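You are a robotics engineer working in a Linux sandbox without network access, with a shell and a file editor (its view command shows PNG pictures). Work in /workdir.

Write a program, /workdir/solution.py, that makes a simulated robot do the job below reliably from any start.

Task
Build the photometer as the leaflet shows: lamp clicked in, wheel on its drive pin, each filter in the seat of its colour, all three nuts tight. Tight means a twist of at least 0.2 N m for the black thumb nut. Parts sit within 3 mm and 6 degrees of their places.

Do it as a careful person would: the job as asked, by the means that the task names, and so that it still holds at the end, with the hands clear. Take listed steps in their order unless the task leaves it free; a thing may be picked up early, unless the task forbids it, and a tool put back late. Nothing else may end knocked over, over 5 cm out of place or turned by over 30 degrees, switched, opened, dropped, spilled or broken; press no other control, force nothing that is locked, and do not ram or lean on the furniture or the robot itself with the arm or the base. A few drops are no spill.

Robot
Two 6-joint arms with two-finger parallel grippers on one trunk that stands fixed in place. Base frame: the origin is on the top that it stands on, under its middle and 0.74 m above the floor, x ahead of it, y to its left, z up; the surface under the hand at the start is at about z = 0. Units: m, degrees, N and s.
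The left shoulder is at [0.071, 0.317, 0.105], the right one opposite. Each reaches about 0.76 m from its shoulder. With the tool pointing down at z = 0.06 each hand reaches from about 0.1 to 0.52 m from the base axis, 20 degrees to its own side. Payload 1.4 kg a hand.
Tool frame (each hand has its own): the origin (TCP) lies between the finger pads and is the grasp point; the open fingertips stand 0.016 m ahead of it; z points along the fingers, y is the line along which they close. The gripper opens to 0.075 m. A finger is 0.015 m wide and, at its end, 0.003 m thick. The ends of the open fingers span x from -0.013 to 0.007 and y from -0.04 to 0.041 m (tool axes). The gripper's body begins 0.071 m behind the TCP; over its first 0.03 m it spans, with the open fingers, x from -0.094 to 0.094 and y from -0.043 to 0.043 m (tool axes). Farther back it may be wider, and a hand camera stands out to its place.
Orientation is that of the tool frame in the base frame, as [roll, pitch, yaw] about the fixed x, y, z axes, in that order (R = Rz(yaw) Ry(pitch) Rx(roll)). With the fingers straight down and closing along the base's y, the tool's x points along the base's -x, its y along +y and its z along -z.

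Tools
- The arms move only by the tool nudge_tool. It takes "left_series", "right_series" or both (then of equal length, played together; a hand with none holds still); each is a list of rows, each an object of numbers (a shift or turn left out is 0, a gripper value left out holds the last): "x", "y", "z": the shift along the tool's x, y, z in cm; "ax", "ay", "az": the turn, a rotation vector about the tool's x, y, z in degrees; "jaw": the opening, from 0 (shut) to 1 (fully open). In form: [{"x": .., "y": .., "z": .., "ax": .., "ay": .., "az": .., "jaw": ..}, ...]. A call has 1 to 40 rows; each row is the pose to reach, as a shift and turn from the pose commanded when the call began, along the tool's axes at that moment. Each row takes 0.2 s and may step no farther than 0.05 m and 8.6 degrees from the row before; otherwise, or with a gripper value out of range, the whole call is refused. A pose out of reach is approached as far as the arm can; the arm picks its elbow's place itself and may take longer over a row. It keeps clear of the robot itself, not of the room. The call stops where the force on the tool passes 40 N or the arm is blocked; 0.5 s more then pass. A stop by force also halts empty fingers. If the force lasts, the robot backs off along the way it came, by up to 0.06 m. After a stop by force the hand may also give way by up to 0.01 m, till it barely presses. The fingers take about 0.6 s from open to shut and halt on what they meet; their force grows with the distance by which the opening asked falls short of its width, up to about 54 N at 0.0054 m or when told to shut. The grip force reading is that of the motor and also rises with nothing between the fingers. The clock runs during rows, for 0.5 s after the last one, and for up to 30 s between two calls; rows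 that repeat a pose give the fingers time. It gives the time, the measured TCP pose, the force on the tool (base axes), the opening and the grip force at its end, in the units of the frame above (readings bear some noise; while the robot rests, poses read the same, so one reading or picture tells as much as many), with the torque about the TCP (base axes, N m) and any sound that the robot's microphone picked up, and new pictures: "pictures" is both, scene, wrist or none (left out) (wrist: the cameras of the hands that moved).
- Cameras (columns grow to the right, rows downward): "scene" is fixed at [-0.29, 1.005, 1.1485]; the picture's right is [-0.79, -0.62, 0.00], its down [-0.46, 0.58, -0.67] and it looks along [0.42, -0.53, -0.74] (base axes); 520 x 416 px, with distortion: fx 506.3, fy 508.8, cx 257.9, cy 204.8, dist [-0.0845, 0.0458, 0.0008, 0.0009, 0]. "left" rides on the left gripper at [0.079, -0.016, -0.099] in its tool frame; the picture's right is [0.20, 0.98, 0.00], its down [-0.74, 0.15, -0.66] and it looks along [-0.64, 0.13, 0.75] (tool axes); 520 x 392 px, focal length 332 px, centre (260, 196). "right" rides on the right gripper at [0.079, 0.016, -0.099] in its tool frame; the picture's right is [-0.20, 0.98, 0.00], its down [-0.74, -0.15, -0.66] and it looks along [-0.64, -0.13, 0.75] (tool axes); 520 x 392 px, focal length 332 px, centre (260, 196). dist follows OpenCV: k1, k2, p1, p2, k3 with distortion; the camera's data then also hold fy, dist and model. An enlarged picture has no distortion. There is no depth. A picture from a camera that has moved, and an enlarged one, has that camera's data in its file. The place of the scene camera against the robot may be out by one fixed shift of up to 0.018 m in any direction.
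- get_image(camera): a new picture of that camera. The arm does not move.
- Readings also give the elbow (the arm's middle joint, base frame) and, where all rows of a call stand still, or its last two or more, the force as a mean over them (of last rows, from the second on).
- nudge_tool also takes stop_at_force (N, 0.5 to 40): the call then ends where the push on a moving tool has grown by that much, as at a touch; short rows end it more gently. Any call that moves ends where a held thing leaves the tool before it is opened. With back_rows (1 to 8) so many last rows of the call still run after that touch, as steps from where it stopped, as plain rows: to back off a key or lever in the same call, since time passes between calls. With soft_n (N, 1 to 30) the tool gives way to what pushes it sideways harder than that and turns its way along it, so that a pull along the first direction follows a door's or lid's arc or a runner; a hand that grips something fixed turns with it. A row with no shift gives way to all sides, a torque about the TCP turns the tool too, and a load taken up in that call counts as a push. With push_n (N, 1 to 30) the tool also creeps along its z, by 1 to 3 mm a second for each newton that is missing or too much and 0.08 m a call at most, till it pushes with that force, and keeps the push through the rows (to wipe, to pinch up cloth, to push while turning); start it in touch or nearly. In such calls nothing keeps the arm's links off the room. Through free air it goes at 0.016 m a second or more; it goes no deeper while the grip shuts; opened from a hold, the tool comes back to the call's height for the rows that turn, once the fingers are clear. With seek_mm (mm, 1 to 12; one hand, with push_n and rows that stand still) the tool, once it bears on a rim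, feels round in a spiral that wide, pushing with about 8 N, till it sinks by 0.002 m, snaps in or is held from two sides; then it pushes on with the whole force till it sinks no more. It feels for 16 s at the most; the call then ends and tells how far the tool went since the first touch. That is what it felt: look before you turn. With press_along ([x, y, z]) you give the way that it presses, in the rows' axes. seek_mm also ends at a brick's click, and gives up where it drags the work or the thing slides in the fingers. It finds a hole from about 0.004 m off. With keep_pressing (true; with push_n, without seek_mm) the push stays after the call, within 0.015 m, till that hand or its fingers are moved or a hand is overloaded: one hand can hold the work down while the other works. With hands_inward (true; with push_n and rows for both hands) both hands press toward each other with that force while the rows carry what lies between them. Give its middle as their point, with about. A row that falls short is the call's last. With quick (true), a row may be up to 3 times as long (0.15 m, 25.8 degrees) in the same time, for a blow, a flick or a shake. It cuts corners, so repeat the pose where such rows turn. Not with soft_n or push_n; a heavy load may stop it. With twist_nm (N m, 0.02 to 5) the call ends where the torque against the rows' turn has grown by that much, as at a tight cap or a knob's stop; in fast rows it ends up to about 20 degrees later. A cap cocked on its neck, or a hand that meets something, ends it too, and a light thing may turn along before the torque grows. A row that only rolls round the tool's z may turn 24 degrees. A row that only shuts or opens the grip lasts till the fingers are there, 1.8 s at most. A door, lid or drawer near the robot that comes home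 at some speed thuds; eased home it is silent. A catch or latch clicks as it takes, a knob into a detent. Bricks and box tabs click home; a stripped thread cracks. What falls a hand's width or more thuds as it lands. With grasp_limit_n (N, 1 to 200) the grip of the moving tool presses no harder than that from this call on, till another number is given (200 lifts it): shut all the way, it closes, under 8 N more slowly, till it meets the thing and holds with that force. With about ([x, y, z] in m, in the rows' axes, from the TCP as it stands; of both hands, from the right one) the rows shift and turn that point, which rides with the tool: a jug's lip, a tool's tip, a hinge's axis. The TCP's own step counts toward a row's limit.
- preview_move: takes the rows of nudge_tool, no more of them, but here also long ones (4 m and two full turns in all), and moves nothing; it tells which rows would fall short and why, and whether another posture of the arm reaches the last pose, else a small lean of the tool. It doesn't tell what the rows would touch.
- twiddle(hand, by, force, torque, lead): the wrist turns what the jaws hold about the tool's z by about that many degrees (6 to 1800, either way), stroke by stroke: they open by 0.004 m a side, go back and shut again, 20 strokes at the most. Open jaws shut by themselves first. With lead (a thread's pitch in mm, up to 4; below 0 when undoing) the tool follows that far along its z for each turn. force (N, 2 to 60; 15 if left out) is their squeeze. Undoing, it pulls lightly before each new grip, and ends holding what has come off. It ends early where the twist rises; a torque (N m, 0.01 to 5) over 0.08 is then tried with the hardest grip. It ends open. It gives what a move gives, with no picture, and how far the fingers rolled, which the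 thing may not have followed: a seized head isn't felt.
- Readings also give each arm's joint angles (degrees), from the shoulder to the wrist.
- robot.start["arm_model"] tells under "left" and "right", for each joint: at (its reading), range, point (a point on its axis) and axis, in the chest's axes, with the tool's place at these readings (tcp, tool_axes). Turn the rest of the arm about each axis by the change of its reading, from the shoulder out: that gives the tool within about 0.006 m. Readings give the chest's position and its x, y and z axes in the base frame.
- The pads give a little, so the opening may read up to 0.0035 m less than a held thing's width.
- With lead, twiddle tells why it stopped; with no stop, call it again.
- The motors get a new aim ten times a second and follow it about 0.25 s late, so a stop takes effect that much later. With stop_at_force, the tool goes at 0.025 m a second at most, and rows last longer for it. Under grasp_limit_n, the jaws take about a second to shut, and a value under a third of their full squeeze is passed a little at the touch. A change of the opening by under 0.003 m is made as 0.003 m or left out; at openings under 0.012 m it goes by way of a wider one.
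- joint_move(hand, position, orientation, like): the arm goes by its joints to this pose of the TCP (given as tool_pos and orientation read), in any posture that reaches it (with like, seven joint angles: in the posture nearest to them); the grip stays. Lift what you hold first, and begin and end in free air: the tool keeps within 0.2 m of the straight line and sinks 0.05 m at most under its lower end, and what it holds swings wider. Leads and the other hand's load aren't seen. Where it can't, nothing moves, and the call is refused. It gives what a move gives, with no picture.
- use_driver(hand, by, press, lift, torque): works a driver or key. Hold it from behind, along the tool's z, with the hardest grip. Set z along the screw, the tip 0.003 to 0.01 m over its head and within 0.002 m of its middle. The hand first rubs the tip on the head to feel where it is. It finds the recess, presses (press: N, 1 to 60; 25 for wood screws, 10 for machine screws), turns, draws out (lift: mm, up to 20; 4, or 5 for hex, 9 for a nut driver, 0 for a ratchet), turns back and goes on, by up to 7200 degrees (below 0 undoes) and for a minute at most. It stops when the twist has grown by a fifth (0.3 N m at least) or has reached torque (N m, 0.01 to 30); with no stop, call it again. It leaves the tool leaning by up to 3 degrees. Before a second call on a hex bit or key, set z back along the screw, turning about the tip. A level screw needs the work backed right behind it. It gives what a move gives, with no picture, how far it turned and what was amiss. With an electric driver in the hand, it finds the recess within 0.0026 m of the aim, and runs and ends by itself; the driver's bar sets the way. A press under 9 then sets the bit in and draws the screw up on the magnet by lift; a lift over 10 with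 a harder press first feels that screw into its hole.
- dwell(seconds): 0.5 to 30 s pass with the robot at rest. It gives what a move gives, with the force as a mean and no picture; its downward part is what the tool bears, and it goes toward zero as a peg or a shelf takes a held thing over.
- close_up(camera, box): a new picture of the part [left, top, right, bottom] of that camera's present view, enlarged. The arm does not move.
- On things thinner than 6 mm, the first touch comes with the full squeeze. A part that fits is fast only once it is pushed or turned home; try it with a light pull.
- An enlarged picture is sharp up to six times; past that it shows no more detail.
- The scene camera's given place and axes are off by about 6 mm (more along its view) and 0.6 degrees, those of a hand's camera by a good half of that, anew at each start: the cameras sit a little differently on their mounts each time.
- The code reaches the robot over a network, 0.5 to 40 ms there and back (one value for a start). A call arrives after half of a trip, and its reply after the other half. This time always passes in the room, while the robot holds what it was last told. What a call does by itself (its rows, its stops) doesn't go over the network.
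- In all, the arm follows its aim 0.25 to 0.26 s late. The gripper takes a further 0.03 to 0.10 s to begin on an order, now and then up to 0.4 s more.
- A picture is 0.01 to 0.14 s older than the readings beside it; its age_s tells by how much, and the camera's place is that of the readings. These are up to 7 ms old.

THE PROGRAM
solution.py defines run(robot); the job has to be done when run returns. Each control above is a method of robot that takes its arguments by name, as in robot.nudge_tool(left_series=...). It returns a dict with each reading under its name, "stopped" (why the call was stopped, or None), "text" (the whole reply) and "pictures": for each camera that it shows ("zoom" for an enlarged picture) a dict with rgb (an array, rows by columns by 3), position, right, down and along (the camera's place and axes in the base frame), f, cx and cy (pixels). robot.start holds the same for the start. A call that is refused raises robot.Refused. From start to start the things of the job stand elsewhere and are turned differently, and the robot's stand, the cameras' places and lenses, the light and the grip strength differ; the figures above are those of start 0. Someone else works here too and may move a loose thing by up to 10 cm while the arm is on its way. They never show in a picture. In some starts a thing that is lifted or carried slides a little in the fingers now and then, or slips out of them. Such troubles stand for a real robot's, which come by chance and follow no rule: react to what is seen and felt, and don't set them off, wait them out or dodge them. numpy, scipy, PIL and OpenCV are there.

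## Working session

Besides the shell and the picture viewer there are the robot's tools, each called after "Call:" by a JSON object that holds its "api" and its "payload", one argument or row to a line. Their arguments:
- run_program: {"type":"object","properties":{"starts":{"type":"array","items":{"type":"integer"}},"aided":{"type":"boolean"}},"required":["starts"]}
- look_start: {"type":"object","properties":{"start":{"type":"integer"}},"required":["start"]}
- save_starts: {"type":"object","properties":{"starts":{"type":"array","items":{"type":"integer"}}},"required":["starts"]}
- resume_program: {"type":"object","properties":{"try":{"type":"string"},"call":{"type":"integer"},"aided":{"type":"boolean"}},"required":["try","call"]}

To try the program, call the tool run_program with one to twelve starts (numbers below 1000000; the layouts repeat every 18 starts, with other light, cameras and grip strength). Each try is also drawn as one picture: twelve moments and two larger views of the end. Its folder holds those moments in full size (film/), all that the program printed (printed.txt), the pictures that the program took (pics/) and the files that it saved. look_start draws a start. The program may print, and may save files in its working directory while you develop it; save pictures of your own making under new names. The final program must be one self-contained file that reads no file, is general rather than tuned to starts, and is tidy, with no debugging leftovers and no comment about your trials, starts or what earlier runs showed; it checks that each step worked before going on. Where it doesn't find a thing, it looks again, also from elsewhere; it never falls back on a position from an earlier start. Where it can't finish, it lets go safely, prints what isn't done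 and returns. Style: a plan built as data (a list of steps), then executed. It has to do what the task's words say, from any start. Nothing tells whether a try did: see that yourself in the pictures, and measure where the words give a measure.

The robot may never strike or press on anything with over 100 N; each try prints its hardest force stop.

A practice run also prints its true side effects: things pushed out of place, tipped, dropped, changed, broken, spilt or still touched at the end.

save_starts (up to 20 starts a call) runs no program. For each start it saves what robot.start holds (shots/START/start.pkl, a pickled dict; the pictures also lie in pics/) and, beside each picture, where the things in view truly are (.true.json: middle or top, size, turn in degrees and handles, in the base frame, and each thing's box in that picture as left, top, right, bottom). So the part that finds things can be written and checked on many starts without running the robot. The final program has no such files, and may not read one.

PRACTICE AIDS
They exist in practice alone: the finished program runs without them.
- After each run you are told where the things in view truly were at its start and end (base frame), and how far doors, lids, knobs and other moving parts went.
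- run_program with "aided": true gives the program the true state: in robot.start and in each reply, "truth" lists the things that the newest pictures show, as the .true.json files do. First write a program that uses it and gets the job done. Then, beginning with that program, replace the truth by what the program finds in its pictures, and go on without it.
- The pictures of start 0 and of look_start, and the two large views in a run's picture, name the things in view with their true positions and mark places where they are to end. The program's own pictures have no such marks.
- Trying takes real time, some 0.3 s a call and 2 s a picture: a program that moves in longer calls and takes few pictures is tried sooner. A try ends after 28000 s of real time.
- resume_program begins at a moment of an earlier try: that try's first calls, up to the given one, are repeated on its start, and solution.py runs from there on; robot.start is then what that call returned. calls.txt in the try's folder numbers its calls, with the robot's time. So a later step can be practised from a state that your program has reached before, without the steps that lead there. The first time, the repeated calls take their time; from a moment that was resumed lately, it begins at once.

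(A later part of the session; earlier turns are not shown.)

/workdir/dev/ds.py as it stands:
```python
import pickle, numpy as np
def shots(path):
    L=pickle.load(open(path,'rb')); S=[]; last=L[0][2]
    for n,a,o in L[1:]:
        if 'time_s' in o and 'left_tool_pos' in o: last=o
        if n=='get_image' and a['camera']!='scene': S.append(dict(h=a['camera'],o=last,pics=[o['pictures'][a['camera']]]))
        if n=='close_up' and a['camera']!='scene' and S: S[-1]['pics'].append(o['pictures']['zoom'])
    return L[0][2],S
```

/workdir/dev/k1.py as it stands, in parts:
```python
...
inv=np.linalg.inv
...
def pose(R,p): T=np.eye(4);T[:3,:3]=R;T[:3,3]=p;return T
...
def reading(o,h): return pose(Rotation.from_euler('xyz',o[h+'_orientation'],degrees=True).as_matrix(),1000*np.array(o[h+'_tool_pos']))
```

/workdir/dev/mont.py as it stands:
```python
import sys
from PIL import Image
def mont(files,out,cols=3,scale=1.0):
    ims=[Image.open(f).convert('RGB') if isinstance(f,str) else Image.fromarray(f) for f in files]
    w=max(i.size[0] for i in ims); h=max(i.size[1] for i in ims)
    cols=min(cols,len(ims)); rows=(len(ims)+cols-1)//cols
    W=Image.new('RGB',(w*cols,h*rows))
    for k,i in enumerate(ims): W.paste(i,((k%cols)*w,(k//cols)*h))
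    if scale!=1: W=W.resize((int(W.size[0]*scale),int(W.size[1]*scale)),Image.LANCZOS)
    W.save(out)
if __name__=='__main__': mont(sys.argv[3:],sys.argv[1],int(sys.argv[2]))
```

Call:
{"api": "run_program", "payload": {
  "starts": [24,25,26,27,28,29,30,31,32,33,34,35],
  "aided": true
}}

```text
start 24: the program ran to its end; ended at 38 s after 83 calls; force stops 0; side effects: none; picture: runs/010_start24/film.png
truly, at the start (base frame, m): white lamp diffuser middle [0.281, -0.053, 0.011], turned -118.0 degrees; filter wheel middle [0.449, 0.474, 0.01], turned -5.0 degrees; red colour filter middle [0.15, 0.489, 0.012], turned -117.0 degrees; orange colour filter middle [0.127, 0.558, 0.012], turned -117.0 degrees; yellow colour filter middle [0.196, 0.578, 0.012], turned -117.0 degrees; green colour filter middle [0.081, 0.469, 0.012], turned -117.0 degrees; teal colour filter middle [0.15, 0.602, 0.012], turned -117.0 degrees; blue colour filter middle [0.128, 0.445, 0.012], turned -117.0 degrees; purple colour filter middle [0.104, 0.513, 0.012], turned -117.0 degrees; white colour filter middle [0.173, 0.534, 0.012], turned -117.0 degrees; spacer tube middle [0.257, -0.097, 0.028], turned -118.0 degrees; spacer tube middle [0.233, -0.141, 0.028], turned -118.0 degrees; blue vial bridge middle [0.441, 0.105, 0.012], turned -176.0 degrees; brown standard vial middle [0.082, 0.147, 0.027], turned 159.0 degrees; black sensor hood middle [0.364, 0.6, 0.031], turned -105.0 degrees; brass lamp plug middle [0.259, 0.016, 0.012], turned -118.0 degrees
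truly, at the end (base frame, m): filter wheel middle [0.449, 0.474, 0.01], turned -5.0 degrees; red colour filter middle [0.15, 0.489, 0.012], turned -117.0 degrees; orange colour filter middle [0.127, 0.558, 0.012], turned -117.0 degrees; yellow colour filter middle [0.196, 0.578, 0.012], turned -117.0 degrees; green colour filter middle [0.081, 0.469, 0.012], turned -117.0 degrees; teal colour filter middle [0.15, 0.602, 0.012], turned -117.0 degrees; blue colour filter middle [0.128, 0.445, 0.012], turned -117.0 degrees; purple colour filter middle [0.104, 0.513, 0.012], turned -117.0 degrees; white colour filter middle [0.173, 0.534, 0.012], turned -117.0 degrees; spacer tube middle [0.257, -0.097, 0.028], turned -118.0 degrees; spacer tube middle [0.233, -0.141, 0.028], turned -118.0 degrees; blue vial bridge middle [0.441, 0.105, 0.012], turned -176.0 degrees; brown standard vial middle [0.082, 0.147, 0.027], turned 159.0 degrees; black sensor hood middle [0.364, 0.6, 0.031], turned -105.0 degrees; black thumb nut middle [0.235, -0.028, 0.012], turned -118.0 degrees; black thumb nut middle [0.211, -0.072, 0.012], turned -118.0 degrees
wall 86.0172963142395

start 25: the program ran to its end; ended at 40 s after 83 calls; force stops 0; side effects: none; picture: runs/010_start25/film.png
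truly, at the start (base frame, m): white lamp diffuser middle [0.281, -0.233, 0.011], turned -67.0 degrees; filter wheel middle [0.419, 0.363, 0.01], turned -79.0 degrees; red colour filter middle [0.224, 0.236, 0.012], turned -100.0 degrees; orange colour filter middle [0.181, 0.294, 0.012], turned -100.0 degrees; yellow colour filter middle [0.241, 0.334, 0.012], turned -100.0 degrees; green colour filter middle [0.164, 0.195, 0.012], turned -100.0 degrees; teal colour filter middle [0.19, 0.343, 0.012], turned -100.0 degrees; blue colour filter middle [0.216, 0.186, 0.012], turned -100.0 degrees; purple colour filter middle [0.173, 0.244, 0.012], turned -100.0 degrees; white colour filter middle [0.232, 0.285, 0.012], turned -100.0 degrees; spacer tube middle [0.3, -0.279, 0.028], turned -67.0 degrees; spacer tube middle [0.32, -0.325, 0.028], turned -67.0 degrees; blue vial bridge middle [0.439, 0.014, 0.012], turned 23.0 degrees; brown standard vial middle [0.404, -0.113, 0.027], turned -6.0 degrees; black sensor hood middle [0.162, 0.438, 0.031], turned 1.0 degrees; brass lamp plug middle [0.213, -0.207, 0.012], turned -67.0 degrees
truly, at the end (base frame, m): white lamp diffuser middle [0.281, -0.233, 0.011], turned -67.0 degrees; filter wheel middle [0.419, 0.363, 0.01], turned -79.0 degrees; red colour filter middle [0.224, 0.236, 0.012], turned -100.0 degrees; orange colour filter middle [0.181, 0.294, 0.012], turned -100.0 degrees; yellow colour filter middle [0.241, 0.334, 0.012], turned -100.0 degrees; green colour filter middle [0.164, 0.195, 0.012], turned -100.0 degrees; teal colour filter middle [0.19, 0.343, 0.012], turned -100.0 degrees; blue colour filter middle [0.216, 0.186, 0.012], turned -100.0 degrees; purple colour filter middle [0.173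, 0.244, 0.012], turned -100.0 degrees; white colour filter middle [0.232, 0.285, 0.012], turned -100.0 degrees; spacer tube middle [0.3, -0.279, 0.028], turned -67.0 degrees; spacer tube middle [0.32, -0.325, 0.028], turned -67.0 degrees; blue vial bridge middle [0.439, 0.014, 0.012], turned 23.0 degrees; brown standard vial middle [0.404, -0.113, 0.027], turned -6.0 degrees; black sensor hood middle [0.162, 0.438, 0.031], turned 1.0 degrees; brass lamp plug middle [0.213, -0.207, 0.012], turned -67.0 degrees
wall 91.9736647605896

start 26: the program ran to its end; ended at 39 s after 83 calls; force stops 0; side effects: none; picture: runs/010_start26/film.png
truly, at the start (base frame, m): white lamp diffuser middle [0.338, -0.563, 0.011], turned -97.0 degrees; filter wheel middle [0.396, -0.076, 0.01], turned -39.0 degrees; red colour filter middle [0.21, -0.05, 0.012], turned -64.0 degrees; orange colour filter middle [0.142, -0.027, 0.012], turned -64.0 degrees; yellow colour filter middle [0.167, 0.041, 0.012], turned -64.0 degrees; green colour filter middle [0.185, -0.117, 0.012], turned -64.0 degrees; teal colour filter middle [0.12, 0.018, 0.012], turned -64.0 degrees; blue colour filter middle [0.232, -0.095, 0.012], turned -64.0 degrees; purple colour filter middle [0.163, -0.072, 0.012], turned -64.0 degrees; white colour filter middle [0.189, -0.004, 0.012], turned -64.0 degrees; spacer tube middle [0.332, -0.612, 0.028], turned -97.0 degrees; spacer tube middle [0.327, -0.662, 0.028], turned -97.0 degrees; blue vial bridge middle [0.126, -0.56, 0.012], turned 170.0 degrees; brown standard vial middle [0.543, -0.602, 0.027], turned -85.0 degrees; black sensor hood middle [0.45, 0.062, 0.031], turned -106.0 degrees; brass lamp plug middle [0.293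, -0.507, 0.012], turned -97.0 degrees
truly, at the end (base frame, m): white lamp diffuser middle [0.338, -0.563, 0.011], turned -97.0 degrees; filter wheel middle [0.396, -0.076, 0.01], turned -39.0 degrees; red colour filter middle [0.21, -0.05, 0.012], turned -64.0 degrees; orange colour filter middle [0.142, -0.027, 0.012], turned -64.0 degrees; yellow colour filter middle [0.167, 0.041, 0.012], turned -64.0 degrees; green colour filter middle [0.185, -0.117, 0.012], turned -64.0 degrees; teal colour filter middle [0.12, 0.018, 0.012], turned -64.0 degrees; blue colour filter middle [0.232, -0.095, 0.012], turned -64.0 degrees; purple colour filter middle [0.163, -0.072, 0.012], turned -64.0 degrees; white colour filter middle [0.189, -0.004, 0.012], turned -64.0 degrees; spacer tube middle [0.332, -0.612, 0.028], turned -97.0 degrees; spacer tube middle [0.327, -0.662, 0.028], turned -97.0 degrees; blue vial bridge middle [0.126, -0.56, 0.012], turned 170.0 degrees; brown standard vial middle [0.543, -0.602, 0.027], turned -85.0 degrees; black sensor hood middle [0.45, 0.062, 0.031], turned -106.0 degrees; brass lamp plug middle [0.293, -0.507, 0.012], turned -97.0 degrees
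wall 92.70649147033691

start 27: the program ran to its end; ended at 38 s after 83 calls; force stops 0; side effects: none; picture: runs/010_start27/film.png
truly, at the start (base frame, m): white lamp diffuser middle [0.302, -0.354, 0.011], turned -89.0 degrees; filter wheel middle [0.447, 0.248, 0.01], turned 90.0 degrees; red colour filter middle [0.273, 0.134, 0.012], turned -92.0 degrees; orange colour filter middle [0.223, 0.185, 0.012], turned -92.0 degrees; green colour filter middle [0.22, 0.085, 0.012], turned -92.0 degrees; blue colour filter middle [0.272, 0.084, 0.012], turned -92.0 degrees; purple colour filter middle [0.221, 0.135, 0.012], turned -92.0 degrees; white colour filter middle [0.275, 0.184, 0.012], turned -92.0 degrees; spacer tube middle [0.303, -0.404, 0.028], turned -89.0 degrees; spacer tube middle [0.304, -0.454, 0.028], turned -89.0 degrees; blue vial bridge middle [0.494, -0.376, 0.012], turned 125.0 degrees; black sensor hood middle [0.278, 0.366, 0.031], turned -164.0 degrees; brass lamp plug middle [0.249, -0.305, 0.012], turned -89.0 degrees; black thumb nut middle [0.25, -0.355, 0.012], turned -89.0 degrees; black thumb nut middle [0.251, -0.405, 0.012], turned -89.0 degrees; black thumb nut middle [0.252, -0.455, 0.012], turned -89.0 degrees
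truly, at the end (base frame, m): white lamp diffuser middle [0.302, -0.354, 0.011], turned -89.0 degrees; filter wheel middle [0.447, 0.248, 0.01], turned 90.0 degrees; orange colour filter middle [0.223, 0.185, 0.012], turned -92.0 degrees; yellow colour filter middle [0.276, 0.234, 0.012], turned -92.0 degrees; green colour filter middle [0.22, 0.085, 0.012], turned -92.0 degrees; teal colour filter middle [0.224, 0.235, 0.012], turned -92.0 degrees; white colour filter middle [0.275, 0.184, 0.012], turned -92.0 degrees; spacer tube middle [0.303, -0.404, 0.028], turned -89.0 degrees; spacer tube middle [0.304, -0.454, 0.028], turned -89.0 degrees; blue vial bridge middle [0.494, -0.376, 0.012], turned 125.0 degrees; brown standard vial middle [0.13, -0.397, 0.027], turned -133.0 degrees; black sensor hood middle [0.278, 0.366, 0.031], turned -164.0 degrees; brass lamp plug middle [0.249, -0.305, 0.012], turned -89.0 degrees; black thumb nut middle [0.25, -0.355, 0.012], turned -89.0 degrees; black thumb nut middle [0.251, -0.405, 0.012], turned -89.0 degrees; black thumb nut middle [0.252, -0.455, 0.012], turned -89.0 degrees
wall 93.70305562019348

start 28: the program ran to its end; ended at 41 s after 83 calls; force stops 0; side effects: none; picture: runs/010_start28/film.png
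truly, at the start (base frame, m): white lamp diffuser middle [0.308, -0.434, 0.011], turned -67.0 degrees; filter wheel middle [0.422, 0.063, 0.01], turned -70.0 degrees; red colour filter middle [0.171, -0.061, 0.012], turned -97.0 degrees; orange colour filter middle [0.125, -0.006, 0.012], turned -97.0 degrees; yellow colour filter middle [0.183, 0.038, 0.012], turned -97.0 degrees; green colour filter middle [0.114, -0.105, 0.012], turned -97.0 degrees; teal colour filter middle [0.131, 0.044, 0.012], turned -97.0 degrees; blue colour filter middle [0.165, -0.111, 0.012], turned -97.0 degrees; purple colour filter middle [0.12, -0.056, 0.012], turned -97.0 degrees; white colour filter middle [0.177, -0.012, 0.012], turned -97.0 degrees; spacer tube middle [0.327, -0.48, 0.028], turned -67.0 degrees; spacer tube middle [0.347, -0.526, 0.028], turned -67.0 degrees; blue vial bridge middle [0.477, -0.443, 0.012], turned 24.0 degrees; brown standard vial middle [0.044, -0.457, 0.027], turned 15.0 degrees; black sensor hood middle [0.32, 0.245, 0.031], turned 125.0 degrees; brass lamp plug middle [0.24, -0.409, 0.012], turned -67.0 degrees
truly, at the end (base frame, m): white lamp diffuser middle [0.308, -0.434, 0.011], turned -67.0 degrees; filter wheel middle [0.422, 0.063, 0.01], turned -70.0 degrees; red colour filter middle [0.171, -0.061, 0.012], turned -97.0 degrees; orange colour filter middle [0.125, -0.006, 0.012], turned -97.0 degrees; yellow colour filter middle [0.183, 0.038, 0.012], turned -97.0 degrees; green colour filter middle [0.114, -0.105, 0.012], turned -97.0 degrees; teal colour filter middle [0.131, 0.044, 0.012], turned -97.0 degrees; blue colour filter middle [0.165, -0.111, 0.012], turned -97.0 degrees; purple colour filter middle [0.12,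 -0.056, 0.012], turned -97.0 degrees; white colour filter middle [0.177, -0.012, 0.012], turned -97.0 degrees; spacer tube middle [0.327, -0.48, 0.028], turned -67.0 degrees; spacer tube middle [0.347, -0.526, 0.028], turned -67.0 degrees; blue vial bridge middle [0.477, -0.443, 0.012], turned 24.0 degrees; brown standard vial middle [0.044, -0.457, 0.027], turned 15.0 degrees; black sensor hood middle [0.32, 0.245, 0.031], turned 125.0 degrees; brass lamp plug middle [0.24, -0.409, 0.012], turned -67.0 degrees
wall 95.8959710597992

start 29: the program ran to its end; ended at 42 s after 83 calls; force stops 0; side effects: none; picture: runs/010_start29/film.png
truly, at the start (base frame, m): white lamp diffuser middle [0.162, 0.004, 0.011], turned -84.0 degrees; filter wheel middle [0.477, 0.452, 0.01], turned -175.0 degrees; red colour filter middle [0.247, 0.458, 0.012], turned -105.0 degrees; orange colour filter middle [0.21, 0.52, 0.012], turned -105.0 degrees; yellow colour filter middle [0.273, 0.555, 0.012], turned -105.0 degrees; green colour filter middle [0.184, 0.423, 0.012], turned -105.0 degrees; teal colour filter middle [0.222, 0.568, 0.012], turned -105.0 degrees; blue colour filter middle [0.235, 0.41, 0.012], turned -105.0 degrees; purple colour filter middle [0.197, 0.471, 0.012], turned -105.0 degrees; white colour filter middle [0.26, 0.507, 0.012], turned -105.0 degrees; spacer tube middle [0.167, -0.046, 0.028], turned -84.0 degrees; spacer tube middle [0.172, -0.095, 0.028], turned -84.0 degrees; brown standard vial middle [0.545, -0.11, 0.027], turned 32.0 degrees; black sensor hood middle [0.478, 0.606, 0.031], turned -129.0 degrees; brass lamp plug middle [0.105, 0.049, 0.012], turned -84.0 degrees; black thumb nut middle [0.11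, -0.001, 0.012], turned -84.0 degrees
truly, at the end (base frame, m): white lamp diffuser middle [0.162, 0.004, 0.011], turned -84.0 degrees; filter wheel middle [0.477, 0.452, 0.01], turned -175.0 degrees; red colour filter middle [0.247, 0.458, 0.012], turned -105.0 degrees; orange colour filter middle [0.21, 0.52, 0.012], turned -105.0 degrees; yellow colour filter middle [0.273, 0.555, 0.012], turned -105.0 degrees; green colour filter middle [0.184, 0.423, 0.012], turned -105.0 degrees; teal colour filter middle [0.222, 0.568, 0.012], turned -105.0 degrees; blue colour filter middle [0.235, 0.41, 0.012], turned -105.0 degrees; purple colour filter middle [0.197, 0.471, 0.012], turned -105.0 degrees; white colour filter middle [0.26, 0.507, 0.012], turned -105.0 degrees; spacer tube middle [0.167, -0.046, 0.028], turned -84.0 degrees; spacer tube middle [0.172, -0.095, 0.028], turned -84.0 degrees; blue vial bridge middle [0.433, -0.006, 0.012], turned 180.0 degrees; brown standard vial middle [0.545, -0.11, 0.027], turned 32.0 degrees; black sensor hood middle [0.478, 0.606, 0.031], turned -129.0 degrees; brass lamp plug middle [0.105, 0.049, 0.012], turned -84.0 degrees
wall 96.19027924537659

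start 30: the program ran to its end; ended at 38 s after 83 calls; force stops 0; side effects: none; picture: runs/010_start30/film.png
truly, at the start (base frame, m): white lamp diffuser middle [0.342, -0.323, 0.011], turned -76.0 degrees; filter wheel middle [0.468, 0.182, 0.01], turned 1.0 degrees; red colour filter middle [0.29, 0.142, 0.012], turned -100.0 degrees; orange colour filter middle [0.248, 0.201, 0.012], turned -100.0 degrees; yellow colour filter middle [0.308, 0.241, 0.012], turned -100.0 degrees; green colour filter middle [0.23, 0.103, 0.012], turned -100.0 degrees; teal colour filter middle [0.257, 0.25, 0.012], turned -100.0 degrees; blue colour filter middle [0.281, 0.093, 0.012], turned -100.0 degrees; purple colour filter middle [0.239, 0.152, 0.012], turned -100.0 degrees; white colour filter middle [0.299, 0.192, 0.012], turned -100.0 degrees; spacer tube middle [0.354, -0.372, 0.028], turned -76.0 degrees; spacer tube middle [0.366, -0.42, 0.028], turned -76.0 degrees; blue vial bridge middle [0.513, -0.539, 0.012], turned -73.0 degrees; brown standard vial middle [0.098, -0.466, 0.027], turned -100.0 degrees; black sensor hood middle [0.224, 0.375, 0.031], turned 160.0 degrees; brass lamp plug middle [0.28, -0.287, 0.012], turned -76.0 degrees
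truly, at the end (base frame, m): white lamp diffuser middle [0.342, -0.323, 0.011], turned -76.0 degrees; filter wheel middle [0.468, 0.182, 0.01], turned 1.0 degrees; red colour filter middle [0.29, 0.142, 0.012], turned -100.0 degrees; orange colour filter middle [0.248, 0.201, 0.012], turned -100.0 degrees; yellow colour filter middle [0.308, 0.241, 0.012], turned -100.0 degrees; green colour filter middle [0.23, 0.103, 0.012], turned -100.0 degrees; teal colour filter middle [0.257, 0.25, 0.012], turned -100.0 degrees; blue colour filter middle [0.281, 0.093, 0.012], turned -100.0 degrees; purple colour filter middle [0.239, 0.152, 0.012], turned -100.0 degrees; white colour filter middle [0.299, 0.192, 0.012], turned -100.0 degrees; spacer tube middle [0.354, -0.372, 0.028], turned -76.0 degrees; spacer tube middle [0.366, -0.42, 0.028], turned -76.0 degrees; blue vial bridge middle [0.513, -0.539, 0.012], turned -73.0 degrees; brown standard vial middle [0.098, -0.466, 0.027], turned -100.0 degrees; black sensor hood middle [0.224, 0.375, 0.031], turned 160.0 degrees; brass lamp plug middle [0.28, -0.287, 0.012], turned -76.0 degrees
wall 89.30484652519226

start 31: the program ran to its end; ended at 38 s after 83 calls; force stops 0; side effects: none; picture: runs/010_start31/film.png
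truly, at the start (base frame, m): white lamp diffuser middle [0.206, 0.059, 0.011], turned -66.0 degrees; filter wheel middle [0.475, 0.738, 0.01], turned 97.0 degrees; red colour filter middle [0.323, 0.569, 0.012], turned -86.0 degrees; orange colour filter middle [0.268, 0.616, 0.012], turned -86.0 degrees; yellow colour filter middle [0.317, 0.669, 0.012], turned -86.0 degrees; green colour filter middle [0.274, 0.516, 0.012], turned -86.0 degrees; teal colour filter middle [0.265, 0.666, 0.012], turned -86.0 degrees; blue colour filter middle [0.326, 0.519, 0.012], turned -86.0 degrees; purple colour filter middle [0.271, 0.566, 0.012], turned -86.0 degrees; white colour filter middle [0.32, 0.619, 0.012], turned -86.0 degrees; spacer tube middle [0.227, 0.013, 0.028], turned -66.0 degrees; spacer tube middle [0.247, -0.032, 0.028], turned -66.0 degrees; blue vial bridge middle [0.49, 0.183, 0.012], turned -177.0 degrees; brown standard vial middle [0.516, -0.139, 0.027], turned 115.0 degrees; black sensor hood middle [0.124, 0.456, 0.031], turned 146.0 degrees; brass lamp plug middle [0.138, 0.083, 0.012], turned -66.0 degrees
truly, at the end (base frame, m): white lamp diffuser middle [0.206, 0.059, 0.011], turned -66.0 degrees; filter wheel middle [0.475, 0.738, 0.01], turned 97.0 degrees; red colour filter middle [0.323, 0.569, 0.012], turned -86.0 degrees; orange colour filter middle [0.268, 0.616, 0.012], turned -86.0 degrees; yellow colour filter middle [0.317, 0.669, 0.012], turned -86.0 degrees; green colour filter middle [0.274, 0.516, 0.012], turned -86.0 degrees; teal colour filter middle [0.265, 0.666, 0.012], turned -86.0 degrees; blue colour filter middle [0.326, 0.519, 0.012], turned -86.0 degrees; purple colour filter middle [0.271, 0.566, 0.012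], turned -86.0 degrees; white colour filter middle [0.32, 0.619, 0.012], turned -86.0 degrees; blue vial bridge middle [0.49, 0.183, 0.012], turned -177.0 degrees; brown standard vial middle [0.516, -0.139, 0.027], turned 115.0 degrees; black sensor hood middle [0.124, 0.456, 0.031], turned 146.0 degrees; steel parts tray middle [0.295, 0.593, 0.006], turned -86.0 degrees; photometer base middle [0.335, 0.3, 0.05], turned -90.0 degrees
wall 87.49864482879639

start 32: the program ran to its end; ended at 40 s after 83 calls; force stops 0; side effects: none; picture: runs/010_start32/film.png
truly, at the start (base frame, m): white lamp diffuser middle [0.299, -0.348, 0.011], turned -86.0 degrees; filter wheel middle [0.445, 0.105, 0.01], turned 81.0 degrees; red colour filter middle [0.303, 0.126, 0.012], turned -88.0 degrees; orange colour filter middle [0.249, 0.174, 0.012], turned -88.0 degrees; yellow colour filter middle [0.299, 0.226, 0.012], turned -88.0 degrees; green colour filter middle [0.253, 0.074, 0.012], turned -88.0 degrees; teal colour filter middle [0.247, 0.224, 0.012], turned -88.0 degrees; blue colour filter middle [0.305, 0.076, 0.012], turned -88.0 degrees; purple colour filter middle [0.251, 0.124, 0.012], turned -88.0 degrees; white colour filter middle [0.301, 0.176, 0.012], turned -88.0 degrees; spacer tube middle [0.302, -0.398, 0.028], turned -86.0 degrees; spacer tube middle [0.306, -0.448, 0.028], turned -86.0 degrees; blue vial bridge middle [0.094, -0.123, 0.012], turned 16.0 degrees; brown standard vial middle [0.498, -0.5, 0.027], turned 132.0 degrees; black sensor hood middle [0.189, 0.32, 0.031], turned -136.0 degrees; brass lamp plug middle [0.244, -0.302, 0.012], turned -86.0 degrees
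truly, at the end (base frame, m): white lamp diffuser middle [0.299, -0.348, 0.011], turned -86.0 degrees; filter wheel middle [0.445, 0.105, 0.01], turned 81.0 degrees; green colour filter middle [0.253, 0.074, 0.012], turned -88.0 degrees; blue colour filter middle [0.305, 0.076, 0.012], turned -88.0 degrees; spacer tube middle [0.302, -0.398, 0.028], turned -86.0 degrees; spacer tube middle [0.306, -0.448, 0.028], turned -86.0 degrees; blue vial bridge middle [0.094, -0.123, 0.012], turned 16.0 degrees; brown standard vial middle [0.498, -0.5, 0.027], turned 132.0 degrees; black sensor hood middle [0.189, 0.32, 0.031], turned -136.0 degrees; brass lamp plug middle [0.244, -0.302, 0.012], turned -86.0 degrees; black thumb nut middle [0.247, -0.352, 0.012], turned -86.0 degrees; black thumb nut middle [0.25, -0.402, 0.012], turned -86.0 degrees; black thumb nut middle [0.254, -0.452, 0.012], turned -86.0 degrees; steel parts tray middle [0.275, -0.375, 0.006], turned -86.0 degrees
wall 89.07598543167114

start 33: the program ran to its end; ended at 41 s after 83 calls; force stops 0; side effects: none; picture: runs/010_start33/film.png
truly, at the start (base frame, m): white lamp diffuser middle [0.324, -0.262, 0.011], turned -81.0 degrees; filter wheel middle [0.517, 0.367, 0.01], turned -78.0 degrees; red colour filter middle [0.319, 0.262, 0.012], turned -91.0 degrees; orange colour filter middle [0.268, 0.313, 0.012], turned -91.0 degrees; yellow colour filter middle [0.321, 0.362, 0.012], turned -91.0 degrees; green colour filter middle [0.265, 0.213, 0.012], turned -91.0 degrees; teal colour filter middle [0.269, 0.363, 0.012], turned -91.0 degrees; blue colour filter middle [0.317, 0.212, 0.012], turned -91.0 degrees; purple colour filter middle [0.267, 0.263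, 0.012], turned -91.0 degrees; white colour filter middle [0.32, 0.312, 0.012], turned -91.0 degrees; spacer tube middle [0.332, -0.311, 0.028], turned -81.0 degrees; spacer tube middle [0.34, -0.361, 0.028], turned -81.0 degrees; blue vial bridge middle [0.484, -0.319, 0.012], turned 32.0 degrees; brown standard vial middle [0.183, -0.247, 0.027], turned -12.0 degrees; brass lamp plug middle [0.264, -0.221, 0.012], turned -81.0 degrees; black thumb nut middle [0.272, -0.27, 0.012], turned -81.0 degrees
truly, at the end (base frame, m): white lamp diffuser middle [0.324, -0.262, 0.011], turned -81.0 degrees; filter wheel middle [0.517, 0.367, 0.01], turned -78.0 degrees; red colour filter middle [0.319, 0.262, 0.012], turned -91.0 degrees; yellow colour filter middle [0.321, 0.362, 0.012], turned -91.0 degrees; white colour filter middle [0.32, 0.312, 0.012], turned -91.0 degrees; spacer tube middle [0.332, -0.311, 0.028], turned -81.0 degrees; spacer tube middle [0.34, -0.361, 0.028], turned -81.0 degrees; blue vial bridge middle [0.484, -0.319, 0.012], turned 32.0 degrees; brown standard vial middle [0.183, -0.247, 0.027], turned -12.0 degrees; black sensor hood middle [0.51, 0.056, 0.031], turned 56.0 degrees; brass lamp plug middle [0.264, -0.221, 0.012], turned -81.0 degrees; black thumb nut middle [0.272, -0.27, 0.012], turned -81.0 degrees; black thumb nut middle [0.28, -0.32, 0.012], turned -81.0 degrees; black thumb nut middle [0.288, -0.369, 0.012], turned -81.0 degrees; steel parts tray middle [0.293, 0.287, 0.006], turned -91.0 degrees; steel parts tray middle [0.302, -0.291, 0.006], turned -81.0 degrees
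wall 92.92700457572937

start 34: the program ran to its end; ended at 40 s after 83 calls; force stops 0; side effects: none; picture: runs/010_start34/film.png
truly, at the start (base frame, m): white lamp diffuser middle [0.278, -0.026, 0.011], turned -86.0 degrees; filter wheel middle [0.431, 0.447, 0.01], turned 78.0 degrees; red colour filter middle [0.223, 0.424, 0.012], turned -94.0 degrees; orange colour filter middle [0.174, 0.477, 0.012], turned -94.0 degrees; yellow colour filter middle [0.23, 0.524, 0.012], turned -94.0 degrees; green colour filter middle [0.168, 0.378, 0.012], turned -94.0 degrees; teal colour filter middle [0.178, 0.527, 0.012], turned -94.0 degrees; blue colour filter middle [0.22, 0.374, 0.012], turned -94.0 degrees; purple colour filter middle [0.171, 0.428, 0.012], turned -94.0 degrees; white colour filter middle [0.226, 0.474, 0.012], turned -94.0 degrees; spacer tube middle [0.281, -0.076, 0.028], turned -86.0 degrees; spacer tube middle [0.284, -0.126, 0.028], turned -86.0 degrees; blue vial bridge middle [0.432, 0.001, 0.012], turned -98.0 degrees; brown standard vial middle [0.112, 0.02, 0.027], turned -168.0 degrees; black sensor hood middle [0.498, 0.247, 0.031], turned -3.0 degrees; brass lamp plug middle [0.223, 0.02, 0.012], turned -86.0 degrees
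truly, at the end (base frame, m): white lamp diffuser middle [0.278, -0.026, 0.011], turned -86.0 degrees; filter wheel middle [0.431, 0.447, 0.01], turned 78.0 degrees; red colour filter middle [0.223, 0.424, 0.012], turned -94.0 degrees; orange colour filter middle [0.174, 0.477, 0.012], turned -94.0 degrees; yellow colour filter middle [0.23, 0.524, 0.012], turned -94.0 degrees; green colour filter middle [0.168, 0.378, 0.012], turned -94.0 degrees; teal colour filter middle [0.178, 0.527, 0.012], turned -94.0 degrees; blue colour filter middle [0.22, 0.374, 0.012], turned -94.0 degrees; purple colour filter middle [0.171, 0.428, 0.012], turned -94.0 degrees; white colour filter middle [0.226, 0.474, 0.012], turned -94.0 degrees; spacer tube middle [0.281, -0.076, 0.028], turned -86.0 degrees; blue vial bridge middle [0.432, 0.001, 0.012], turned -98.0 degrees; brown standard vial middle [0.112, 0.02, 0.027], turned -168.0 degrees; black sensor hood middle [0.498, 0.247, 0.031], turned -3.0 degrees; black thumb nut middle [0.232, -0.129, 0.012], turned -86.0 degrees; steel parts tray middle [0.199, 0.451, 0.006], turned -94.0 degrees
wall 87.12111353874207

start 35: the program ran to its end; ended at 39 s after 83 calls; force stops 0; side effects: none; picture: runs/010_start35/film.png
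truly, at the start (base frame, m): white lamp diffuser middle [0.311, -0.064, 0.011], turned -90.0 degrees; filter wheel middle [0.403, 0.46, 0.01], turned -26.0 degrees; red colour filter middle [0.256, 0.449, 0.012], turned -86.0 degrees; orange colour filter middle [0.201, 0.495, 0.012], turned -86.0 degrees; yellow colour filter middle [0.249, 0.549, 0.012], turned -86.0 degrees; green colour filter middle [0.208, 0.396, 0.012], turned -86.0 degrees; teal colour filter middle [0.197, 0.545, 0.012], turned -86.0 degrees; blue colour filter middle [0.259, 0.399, 0.012], turned -86.0 degrees; purple colour filter middle [0.204, 0.445, 0.012], turned -86.0 degrees; white colour filter middle [0.252, 0.499, 0.012], turned -86.0 degrees; spacer tube middle [0.311, -0.114, 0.028], turned -90.0 degrees; spacer tube middle [0.311, -0.164, 0.028], turned -90.0 degrees; blue vial bridge middle [0.109, 0.031, 0.012], turned 170.0 degrees; brown standard vial middle [0.466, 0.078, 0.027], turned -112.0 degrees; black sensor hood middle [0.317, 0.682, 0.031], turned -129.0 degrees; brass lamp plug middle [0.259, -0.014, 0.012], turned -90.0 degrees
truly, at the end (base frame, m): white lamp diffuser middle [0.311, -0.064, 0.011], turned -90.0 degrees; filter wheel middle [0.403, 0.46, 0.01], turned -26.0 degrees; red colour filter middle [0.256, 0.449, 0.012], turned -86.0 degrees; orange colour filter middle [0.201, 0.495, 0.012], turned -86.0 degrees; yellow colour filter middle [0.249, 0.549, 0.012], turned -86.0 degrees; green colour filter middle [0.208, 0.396, 0.012], turned -86.0 degrees; teal colour filter middle [0.197, 0.545, 0.012], turned -86.0 degrees; blue colour filter middle [0.259, 0.399, 0.012], turned -86.0 degrees; purple colour filter middle [0.204, 0.445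, 0.012], turned -86.0 degrees; white colour filter middle [0.252, 0.499, 0.012], turned -86.0 degrees; spacer tube middle [0.311, -0.114, 0.028], turned -90.0 degrees; spacer tube middle [0.311, -0.164, 0.028], turned -90.0 degrees; blue vial bridge middle [0.109, 0.031, 0.012], turned 170.0 degrees; brown standard vial middle [0.466, 0.078, 0.027], turned -112.0 degrees; black sensor hood middle [0.317, 0.682, 0.031], turned -129.0 degrees; brass lamp plug middle [0.259, -0.014, 0.012], turned -90.0 degrees
wall 90.7827684879303
```

```bash
cd /workdir/dev; cat > sv.py <<'E'
import pickle,glob,numpy as np
from k1 import *
def path(k): return glob.glob(f'/workdir/runs/0[01][09]_start{18+k}/log.pkl')[0]
def load(k):
    L=pickle.load(open(path(k),'rb'));S=[];last=L[0][2];T={}
    for n,a,o in L:
        if 'left_tool_pos' in o: last=o
        tr=o.get('truth')
        if tr:
            for t in (tr if isinstance(tr,list) else tr.get('things',[])): T[(t['name'],tuple(t['centre']))]=t
        if n=='get_image' and a['camera']!='scene': S.append(dict(h=a['camera'],o=last,pics=[o['pictures'][a['camera']]]))
        if n=='close_up' and S: S[-1]['pics'].append(o['pictures']['zoom'])
    return L[0][2],S,list(T.values())
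if __name__=='__main__':
    TT={}
    for k in range(18):
        st,S,T=load(k);TT[k]=T
        print(k,len(T),[(t['centre'][:2],t['yaw']) for t in T if 'base' in t['name']],sorted(set(t['name'] for t in T if not any(w in t['name'] for w in('filter','spacer','nut','lamp','vial','hood','tray','base')))))
    pickle.dump(TT,open('truth.pkl','wb'))
E
python3 sv.py; python3 -c "
from sv import *
from mont import mont
st,S,T=load(13);mont([s['pics'][0]['rgb'] for s in S],'/workdir/v/a.png',4,.75)"
```

```text
0 17 [] []
1 16 [] []
2 16 [] []
3 18 [] []
4 19 [] []
5 23 [([0.335, -0.1], -90.0)] ['tissue box']
6 17 [] []
7 16 [] []
8 19 [] []
9 22 [([0.335, -0.1], -90.0)] []
10 16 [] []
11 17 [] []
12 17 [] []
13 17 [] []
14 22 [([0.335, -0.1], -90.0)] []
15 22 [([0.335, 0.0], -90.0)] []
16 24 [([0.335, 0.2], -90.0)] ['leaflet', 'pen', 'pencil']
17 16 [] []
```

View /workdir/v/a.png

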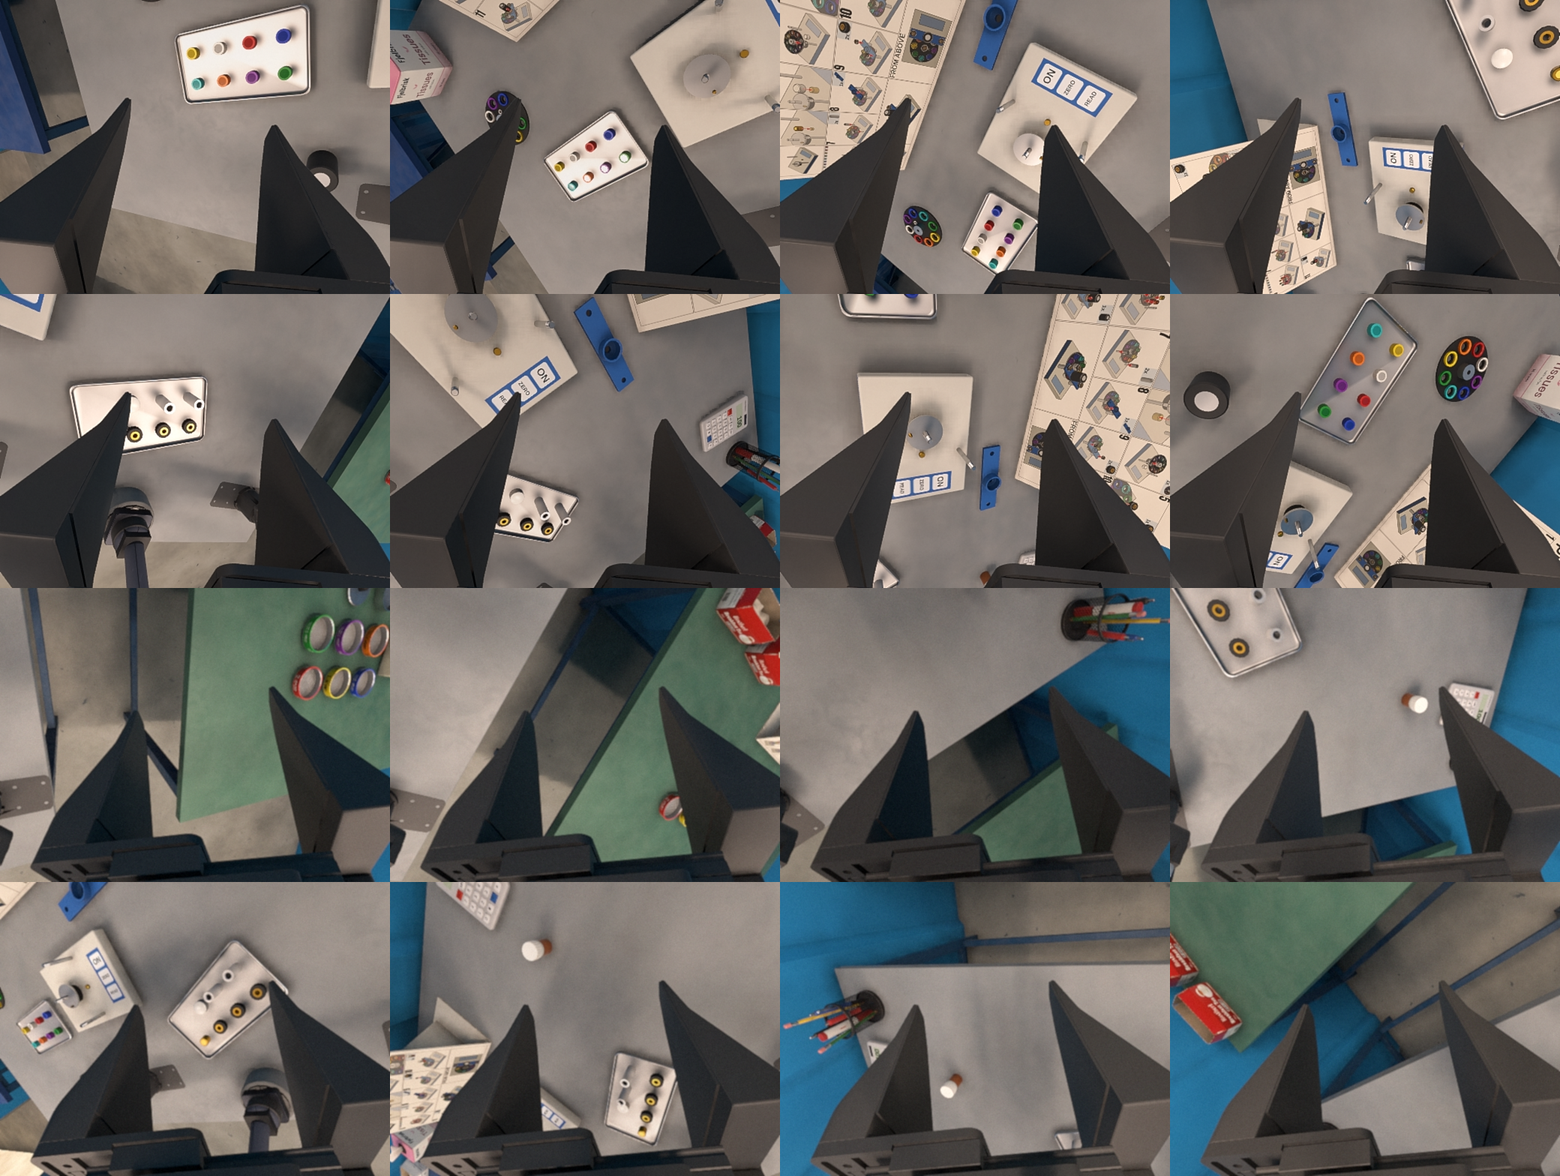

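```bash
cd /workdir/dev; python3 - <<'E'
from ds import shots
from k1 import *
import cv2
from mont import mont
st,S=shots('/workdir/runs/006_start7/log.pkl')
ims=[]
for i in (27,29,51,53):
    s=S[i];p=s['pics'][0];h=s['h'];w=s['o'][h+'_opening']*500
    E=inv(reading(s['o'],h))@pose(np.c_[p['right'],p['down'],p['along']],1000*np.array(p['position']))
    im=cv2.resize((255*(p['rgb']/255.)**.5).astype(np.uint8),None,fx=1.5,fy=1.5,interpolation=cv2.INTER_CUBIC)
    def px(P):
        c=np.c_[P,np.ones(len(P))]@inv(E).T;return 1.5*(np.array([260,196])+331.6*c[:,:2]/c[:,2:3])
    for sg in(-1,1):
        for line,col in(([(7,0,-71),(7,0,16),(-2,0,16),(-55,0,-40),(-55,0,-71)],(0,255,0)),([(7,3,16),(7,6,0),(7,14,-24),(7,30,-55),(7,30,-71)],(255,0,255))):
            P=np.array(line,float);P[:,1]=sg*(P[:,1]+w)
            for u in px(P): cv2.circle(im,tuple(int(v) for v in u),2,col,-1)
            cv2.polylines(im,[px(P).astype(np.int32)],False,col,1)
    ims.append(im);print(h,w,E[:3,3])
mont(ims,'/workdir/v/a.png',2)
E
```

```text
right 37.5 [ 78.29358632  15.07347987 -99.51057504]
right 15.0 [ 78.43848941  15.35075862 -99.85538338]
left 37.5 [ 79.92974279 -15.57788536 -99.55689683]
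left 15.0 [ 80.19445613 -15.58822081 -99.73337745]
```

View /workdir/v/a.png

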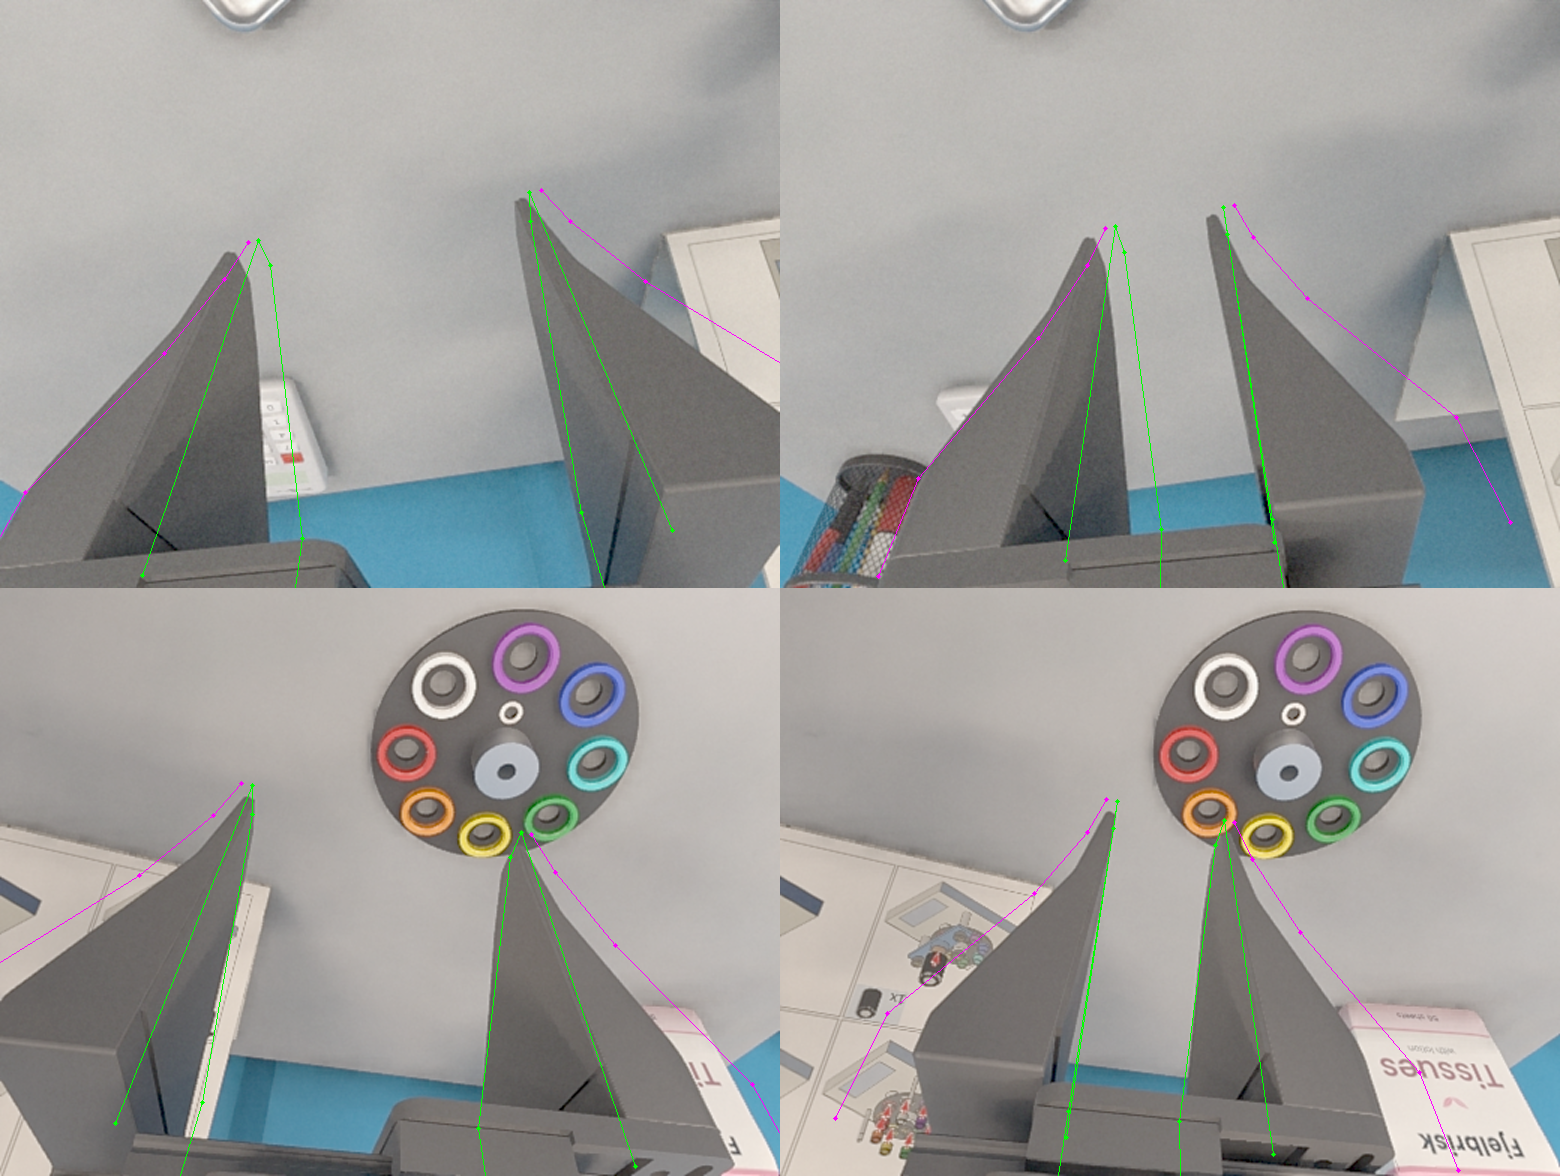

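```bash
cd /workdir/dev
sed -n 1,22p ba_base.py; sed -n 1,30p ba_parts.py; python3 - <<'E'
from ds import shots
from mont import mont
st,S=shots('/workdir/runs/006_start7/log.pkl')
ims=[]
for i in (16,18,20,22,24,26,43,45,47,49,50,3): ims.append(S[i]['pics'][min(1,len(S[i]['pics'])-1)]['rgb'])
mont(ims,'/workdir/v/a.png',4,.7);print([i.shape for i in ims])
E
```

```text
from ba import *
import pickle
D=dict(lx0=60.,lx1=100.,ly=55.,kx0=64.,kx1=96.,k1=51.,k2=20.,k3=16.,px=20.,py=66.,pr=4.,pt=3.,ph=100.,tr=4.,sx=-30.,plr=28.,plz=50.,sh=85.,ux=20.,ur=5.,ut=4.,uz=36.,uz2=35.,dy=-22.,dr=2.5,dt=1.5,dz=58.,ex0=-110.,ex1=110.,ey=85.,hr=20.)
def model(d):
    g=type('o',(),d);z=30;p=[]
    for x in(g.lx0,g.lx1): p.append(('line',(x,-54,z),(x,54,z),50))
    for y in(-g.ly,g.ly): p.append(('line',(61,y,z),(99,y,z),20))
    for y in(g.k1,g.k2,g.k3):
        for s in(1,-1): p.append(('line',(70,s*y,z),(90,s*y,z),10))
    for x in(g.kx0,g.kx1):
        for c in(-35,0,35): p.append(('line',(x,c-10,z),(x,c+10,z),10))
    p+=[('rim',g.sx,0,g.plr,g.plz,90),('rim',g.ux,0,g.ut,g.uz,24),('near',g.ux,0,g.ur,30,24),('sil',g.sx,0,g.pr,53,68,8),('rim',g.sx,0,g.pt,g.sh,16),('sil',g.sx,0,g.tr,73,82,5)]
    for s in(1,-1): p+=[('sil',g.px,s*g.py,g.pr,35,80,20),('rim',g.px,s*g.py,g.pt,g.ph,16),('sil',g.px,s*g.py,g.tr,87,97,5)]
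    p+=[('sil',g.sx,g.dy,g.dr,g.plz+.5,g.plz+5,4),('rim',g.sx,g.dy,g.dt,g.dz,12),('near',g.sx,0,g.hr,30,60)]
    p+=[('line',(g.ex0,-75,29),(g.ex0,75,29),30,(1,0,0)),('line',(g.ex1,-75,29),(g.ex1,75,29),30,(-1,0,0)),('line',(-100,g.ey,29),(100,g.ey,29),30,(0,-1,0)),('line',(-100,-g.ey,29),(100,-g.ey,29),30,(0,1,0))]
    return p,[(g.sx,0,g.plr,g.plz-3,g.plz),(g.sx,0,4,50,g.sh-1),(g.px,g.py,4,30,g.ph-1),(g.px,-g.py,4,30,g.ph-1)]
if __name__=='__main__':
    st,S=shots('/workdir/runs/006_start7/log.pkl');S=[s for s in S if len(s['pics'])==7]
    W=T_(rv([0,0,-np.pi/2]),[285,0,0])
    for s in S:
        s['X']=inv(camT(s['pics'][0]))@W;coarse(s,s['pics'][0],*model(D),R=35,scales=(.95,1,1.05),rots=(-4,-2,0,2,4))
    adjust(S,model,D,[],[4,4,3,3,3],which=slice(0,1))
from ba import *
import pickle
st,S=shots('/workdir/runs/006_start7/log.pkl')
TR={t['name']:t for t in st['truth']}
def rev(spec):
    def m(d):
        g=lambda v:d[v] if isinstance(v,str) else v
        return [(p[0],0,0,*map(g,p[1:]),60 if p[0]!='sil' else 12) for p in spec],[]
    return m
P={
'plug':([16,17],(213,-207,4),[('near',9,0),('sil',9,1,13),('near',9,'z1'),('rim','r2','h'),('rim','r3','h3')],dict(z1=14.5,r2=7.5,h=16,r3=5,h3=16.2)),
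'diff':([18,19],(281,-233,4),[('near',13,0),('sil',13,1,12),('rim',13,'h')],dict(h=13.)),
'spacer':([20,21],(300,-279,4),[('near',9,0),('sil',9,2,46),('rim',9,'h'),('rim','r2','h'),('rim','r3','h3')],dict(h=48.,r2=5.5,r3=4.5,h3=47.)),
'nut':([22,23],(254,-299,4),[('rim',8,'h'),('rim','r2','h'),('near','r0',0),('far','r0','z1'),('near','r1','h2')],dict(h=14.,r2=4.8,r0=14.6,z1=12.5,r1=13.4,h2=14.)),
'vial':([24,25],(404,-113,0),[('near','r0',0),('sil','r0',2,28),('near','r0','z1'),('rim','r2','h'),('sil',16,38,50)],dict(r0=14.,z1=32.,r2=14.7,h=53.)),
'filter':([45,46,47,48],None,[('near',10,0),('sil',10,1,14),('far',10,'z1'),('near',10,'z1'),('rim','r2','h')],dict(z1=15.4,r2=7.,h=16.)),
'hood':([49],(162,438,0),[('near',23,0),('sil',23,2,58),('far',23,'z1'),('near','r1','h'),('rim','r2','h2')],dict(z1=60.,r1=21.,h=62.,r2=12.,h2=62.)),
}
ims=[]
for name,(ids,pos,spec,D) in P.items():
    SS=[S[i] for i in ids];m=rev(spec)
    for k,s in enumerate(SS):
        p=pos or [(224,236,4),(232,285,4)][k//2]
        s['X']=inv(camT(s['pics'][0]))@T_(np.eye(3),p);s['damp']=[1e-2]*5+[1e3]
        coarse(s,s['pics'][1],*m(D),R=150,scales=np.arange(.88,1.13,.03),down=2)
    adjust(SS,m,D,[],[8,8,6,6]);print(name)
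    adjust(SS,m,D,list(D),[8,8,6,6,4,4,3,3,2,2,2],verbose=True,prior=.1)
    for s in SS: Wd=camT(s['pics'][0])@s['X'];print('   ',Wd[:3,3],np.degrees(Wd[:2,2]),s['n'],s['med'])
    s=SS[-1];ims.append(draw(s,s['pics'][1],*m(D)))
def wheel(d):
[(392, 520, 3), (392, 520, 3), (392, 520, 3), (392, 520, 3), (392, 520, 3), (392, 520, 3), (392, 520, 3), (392, 520, 3), (392, 520, 3), (392, 520, 3), (392, 520, 3), (392, 520, 3)]
```

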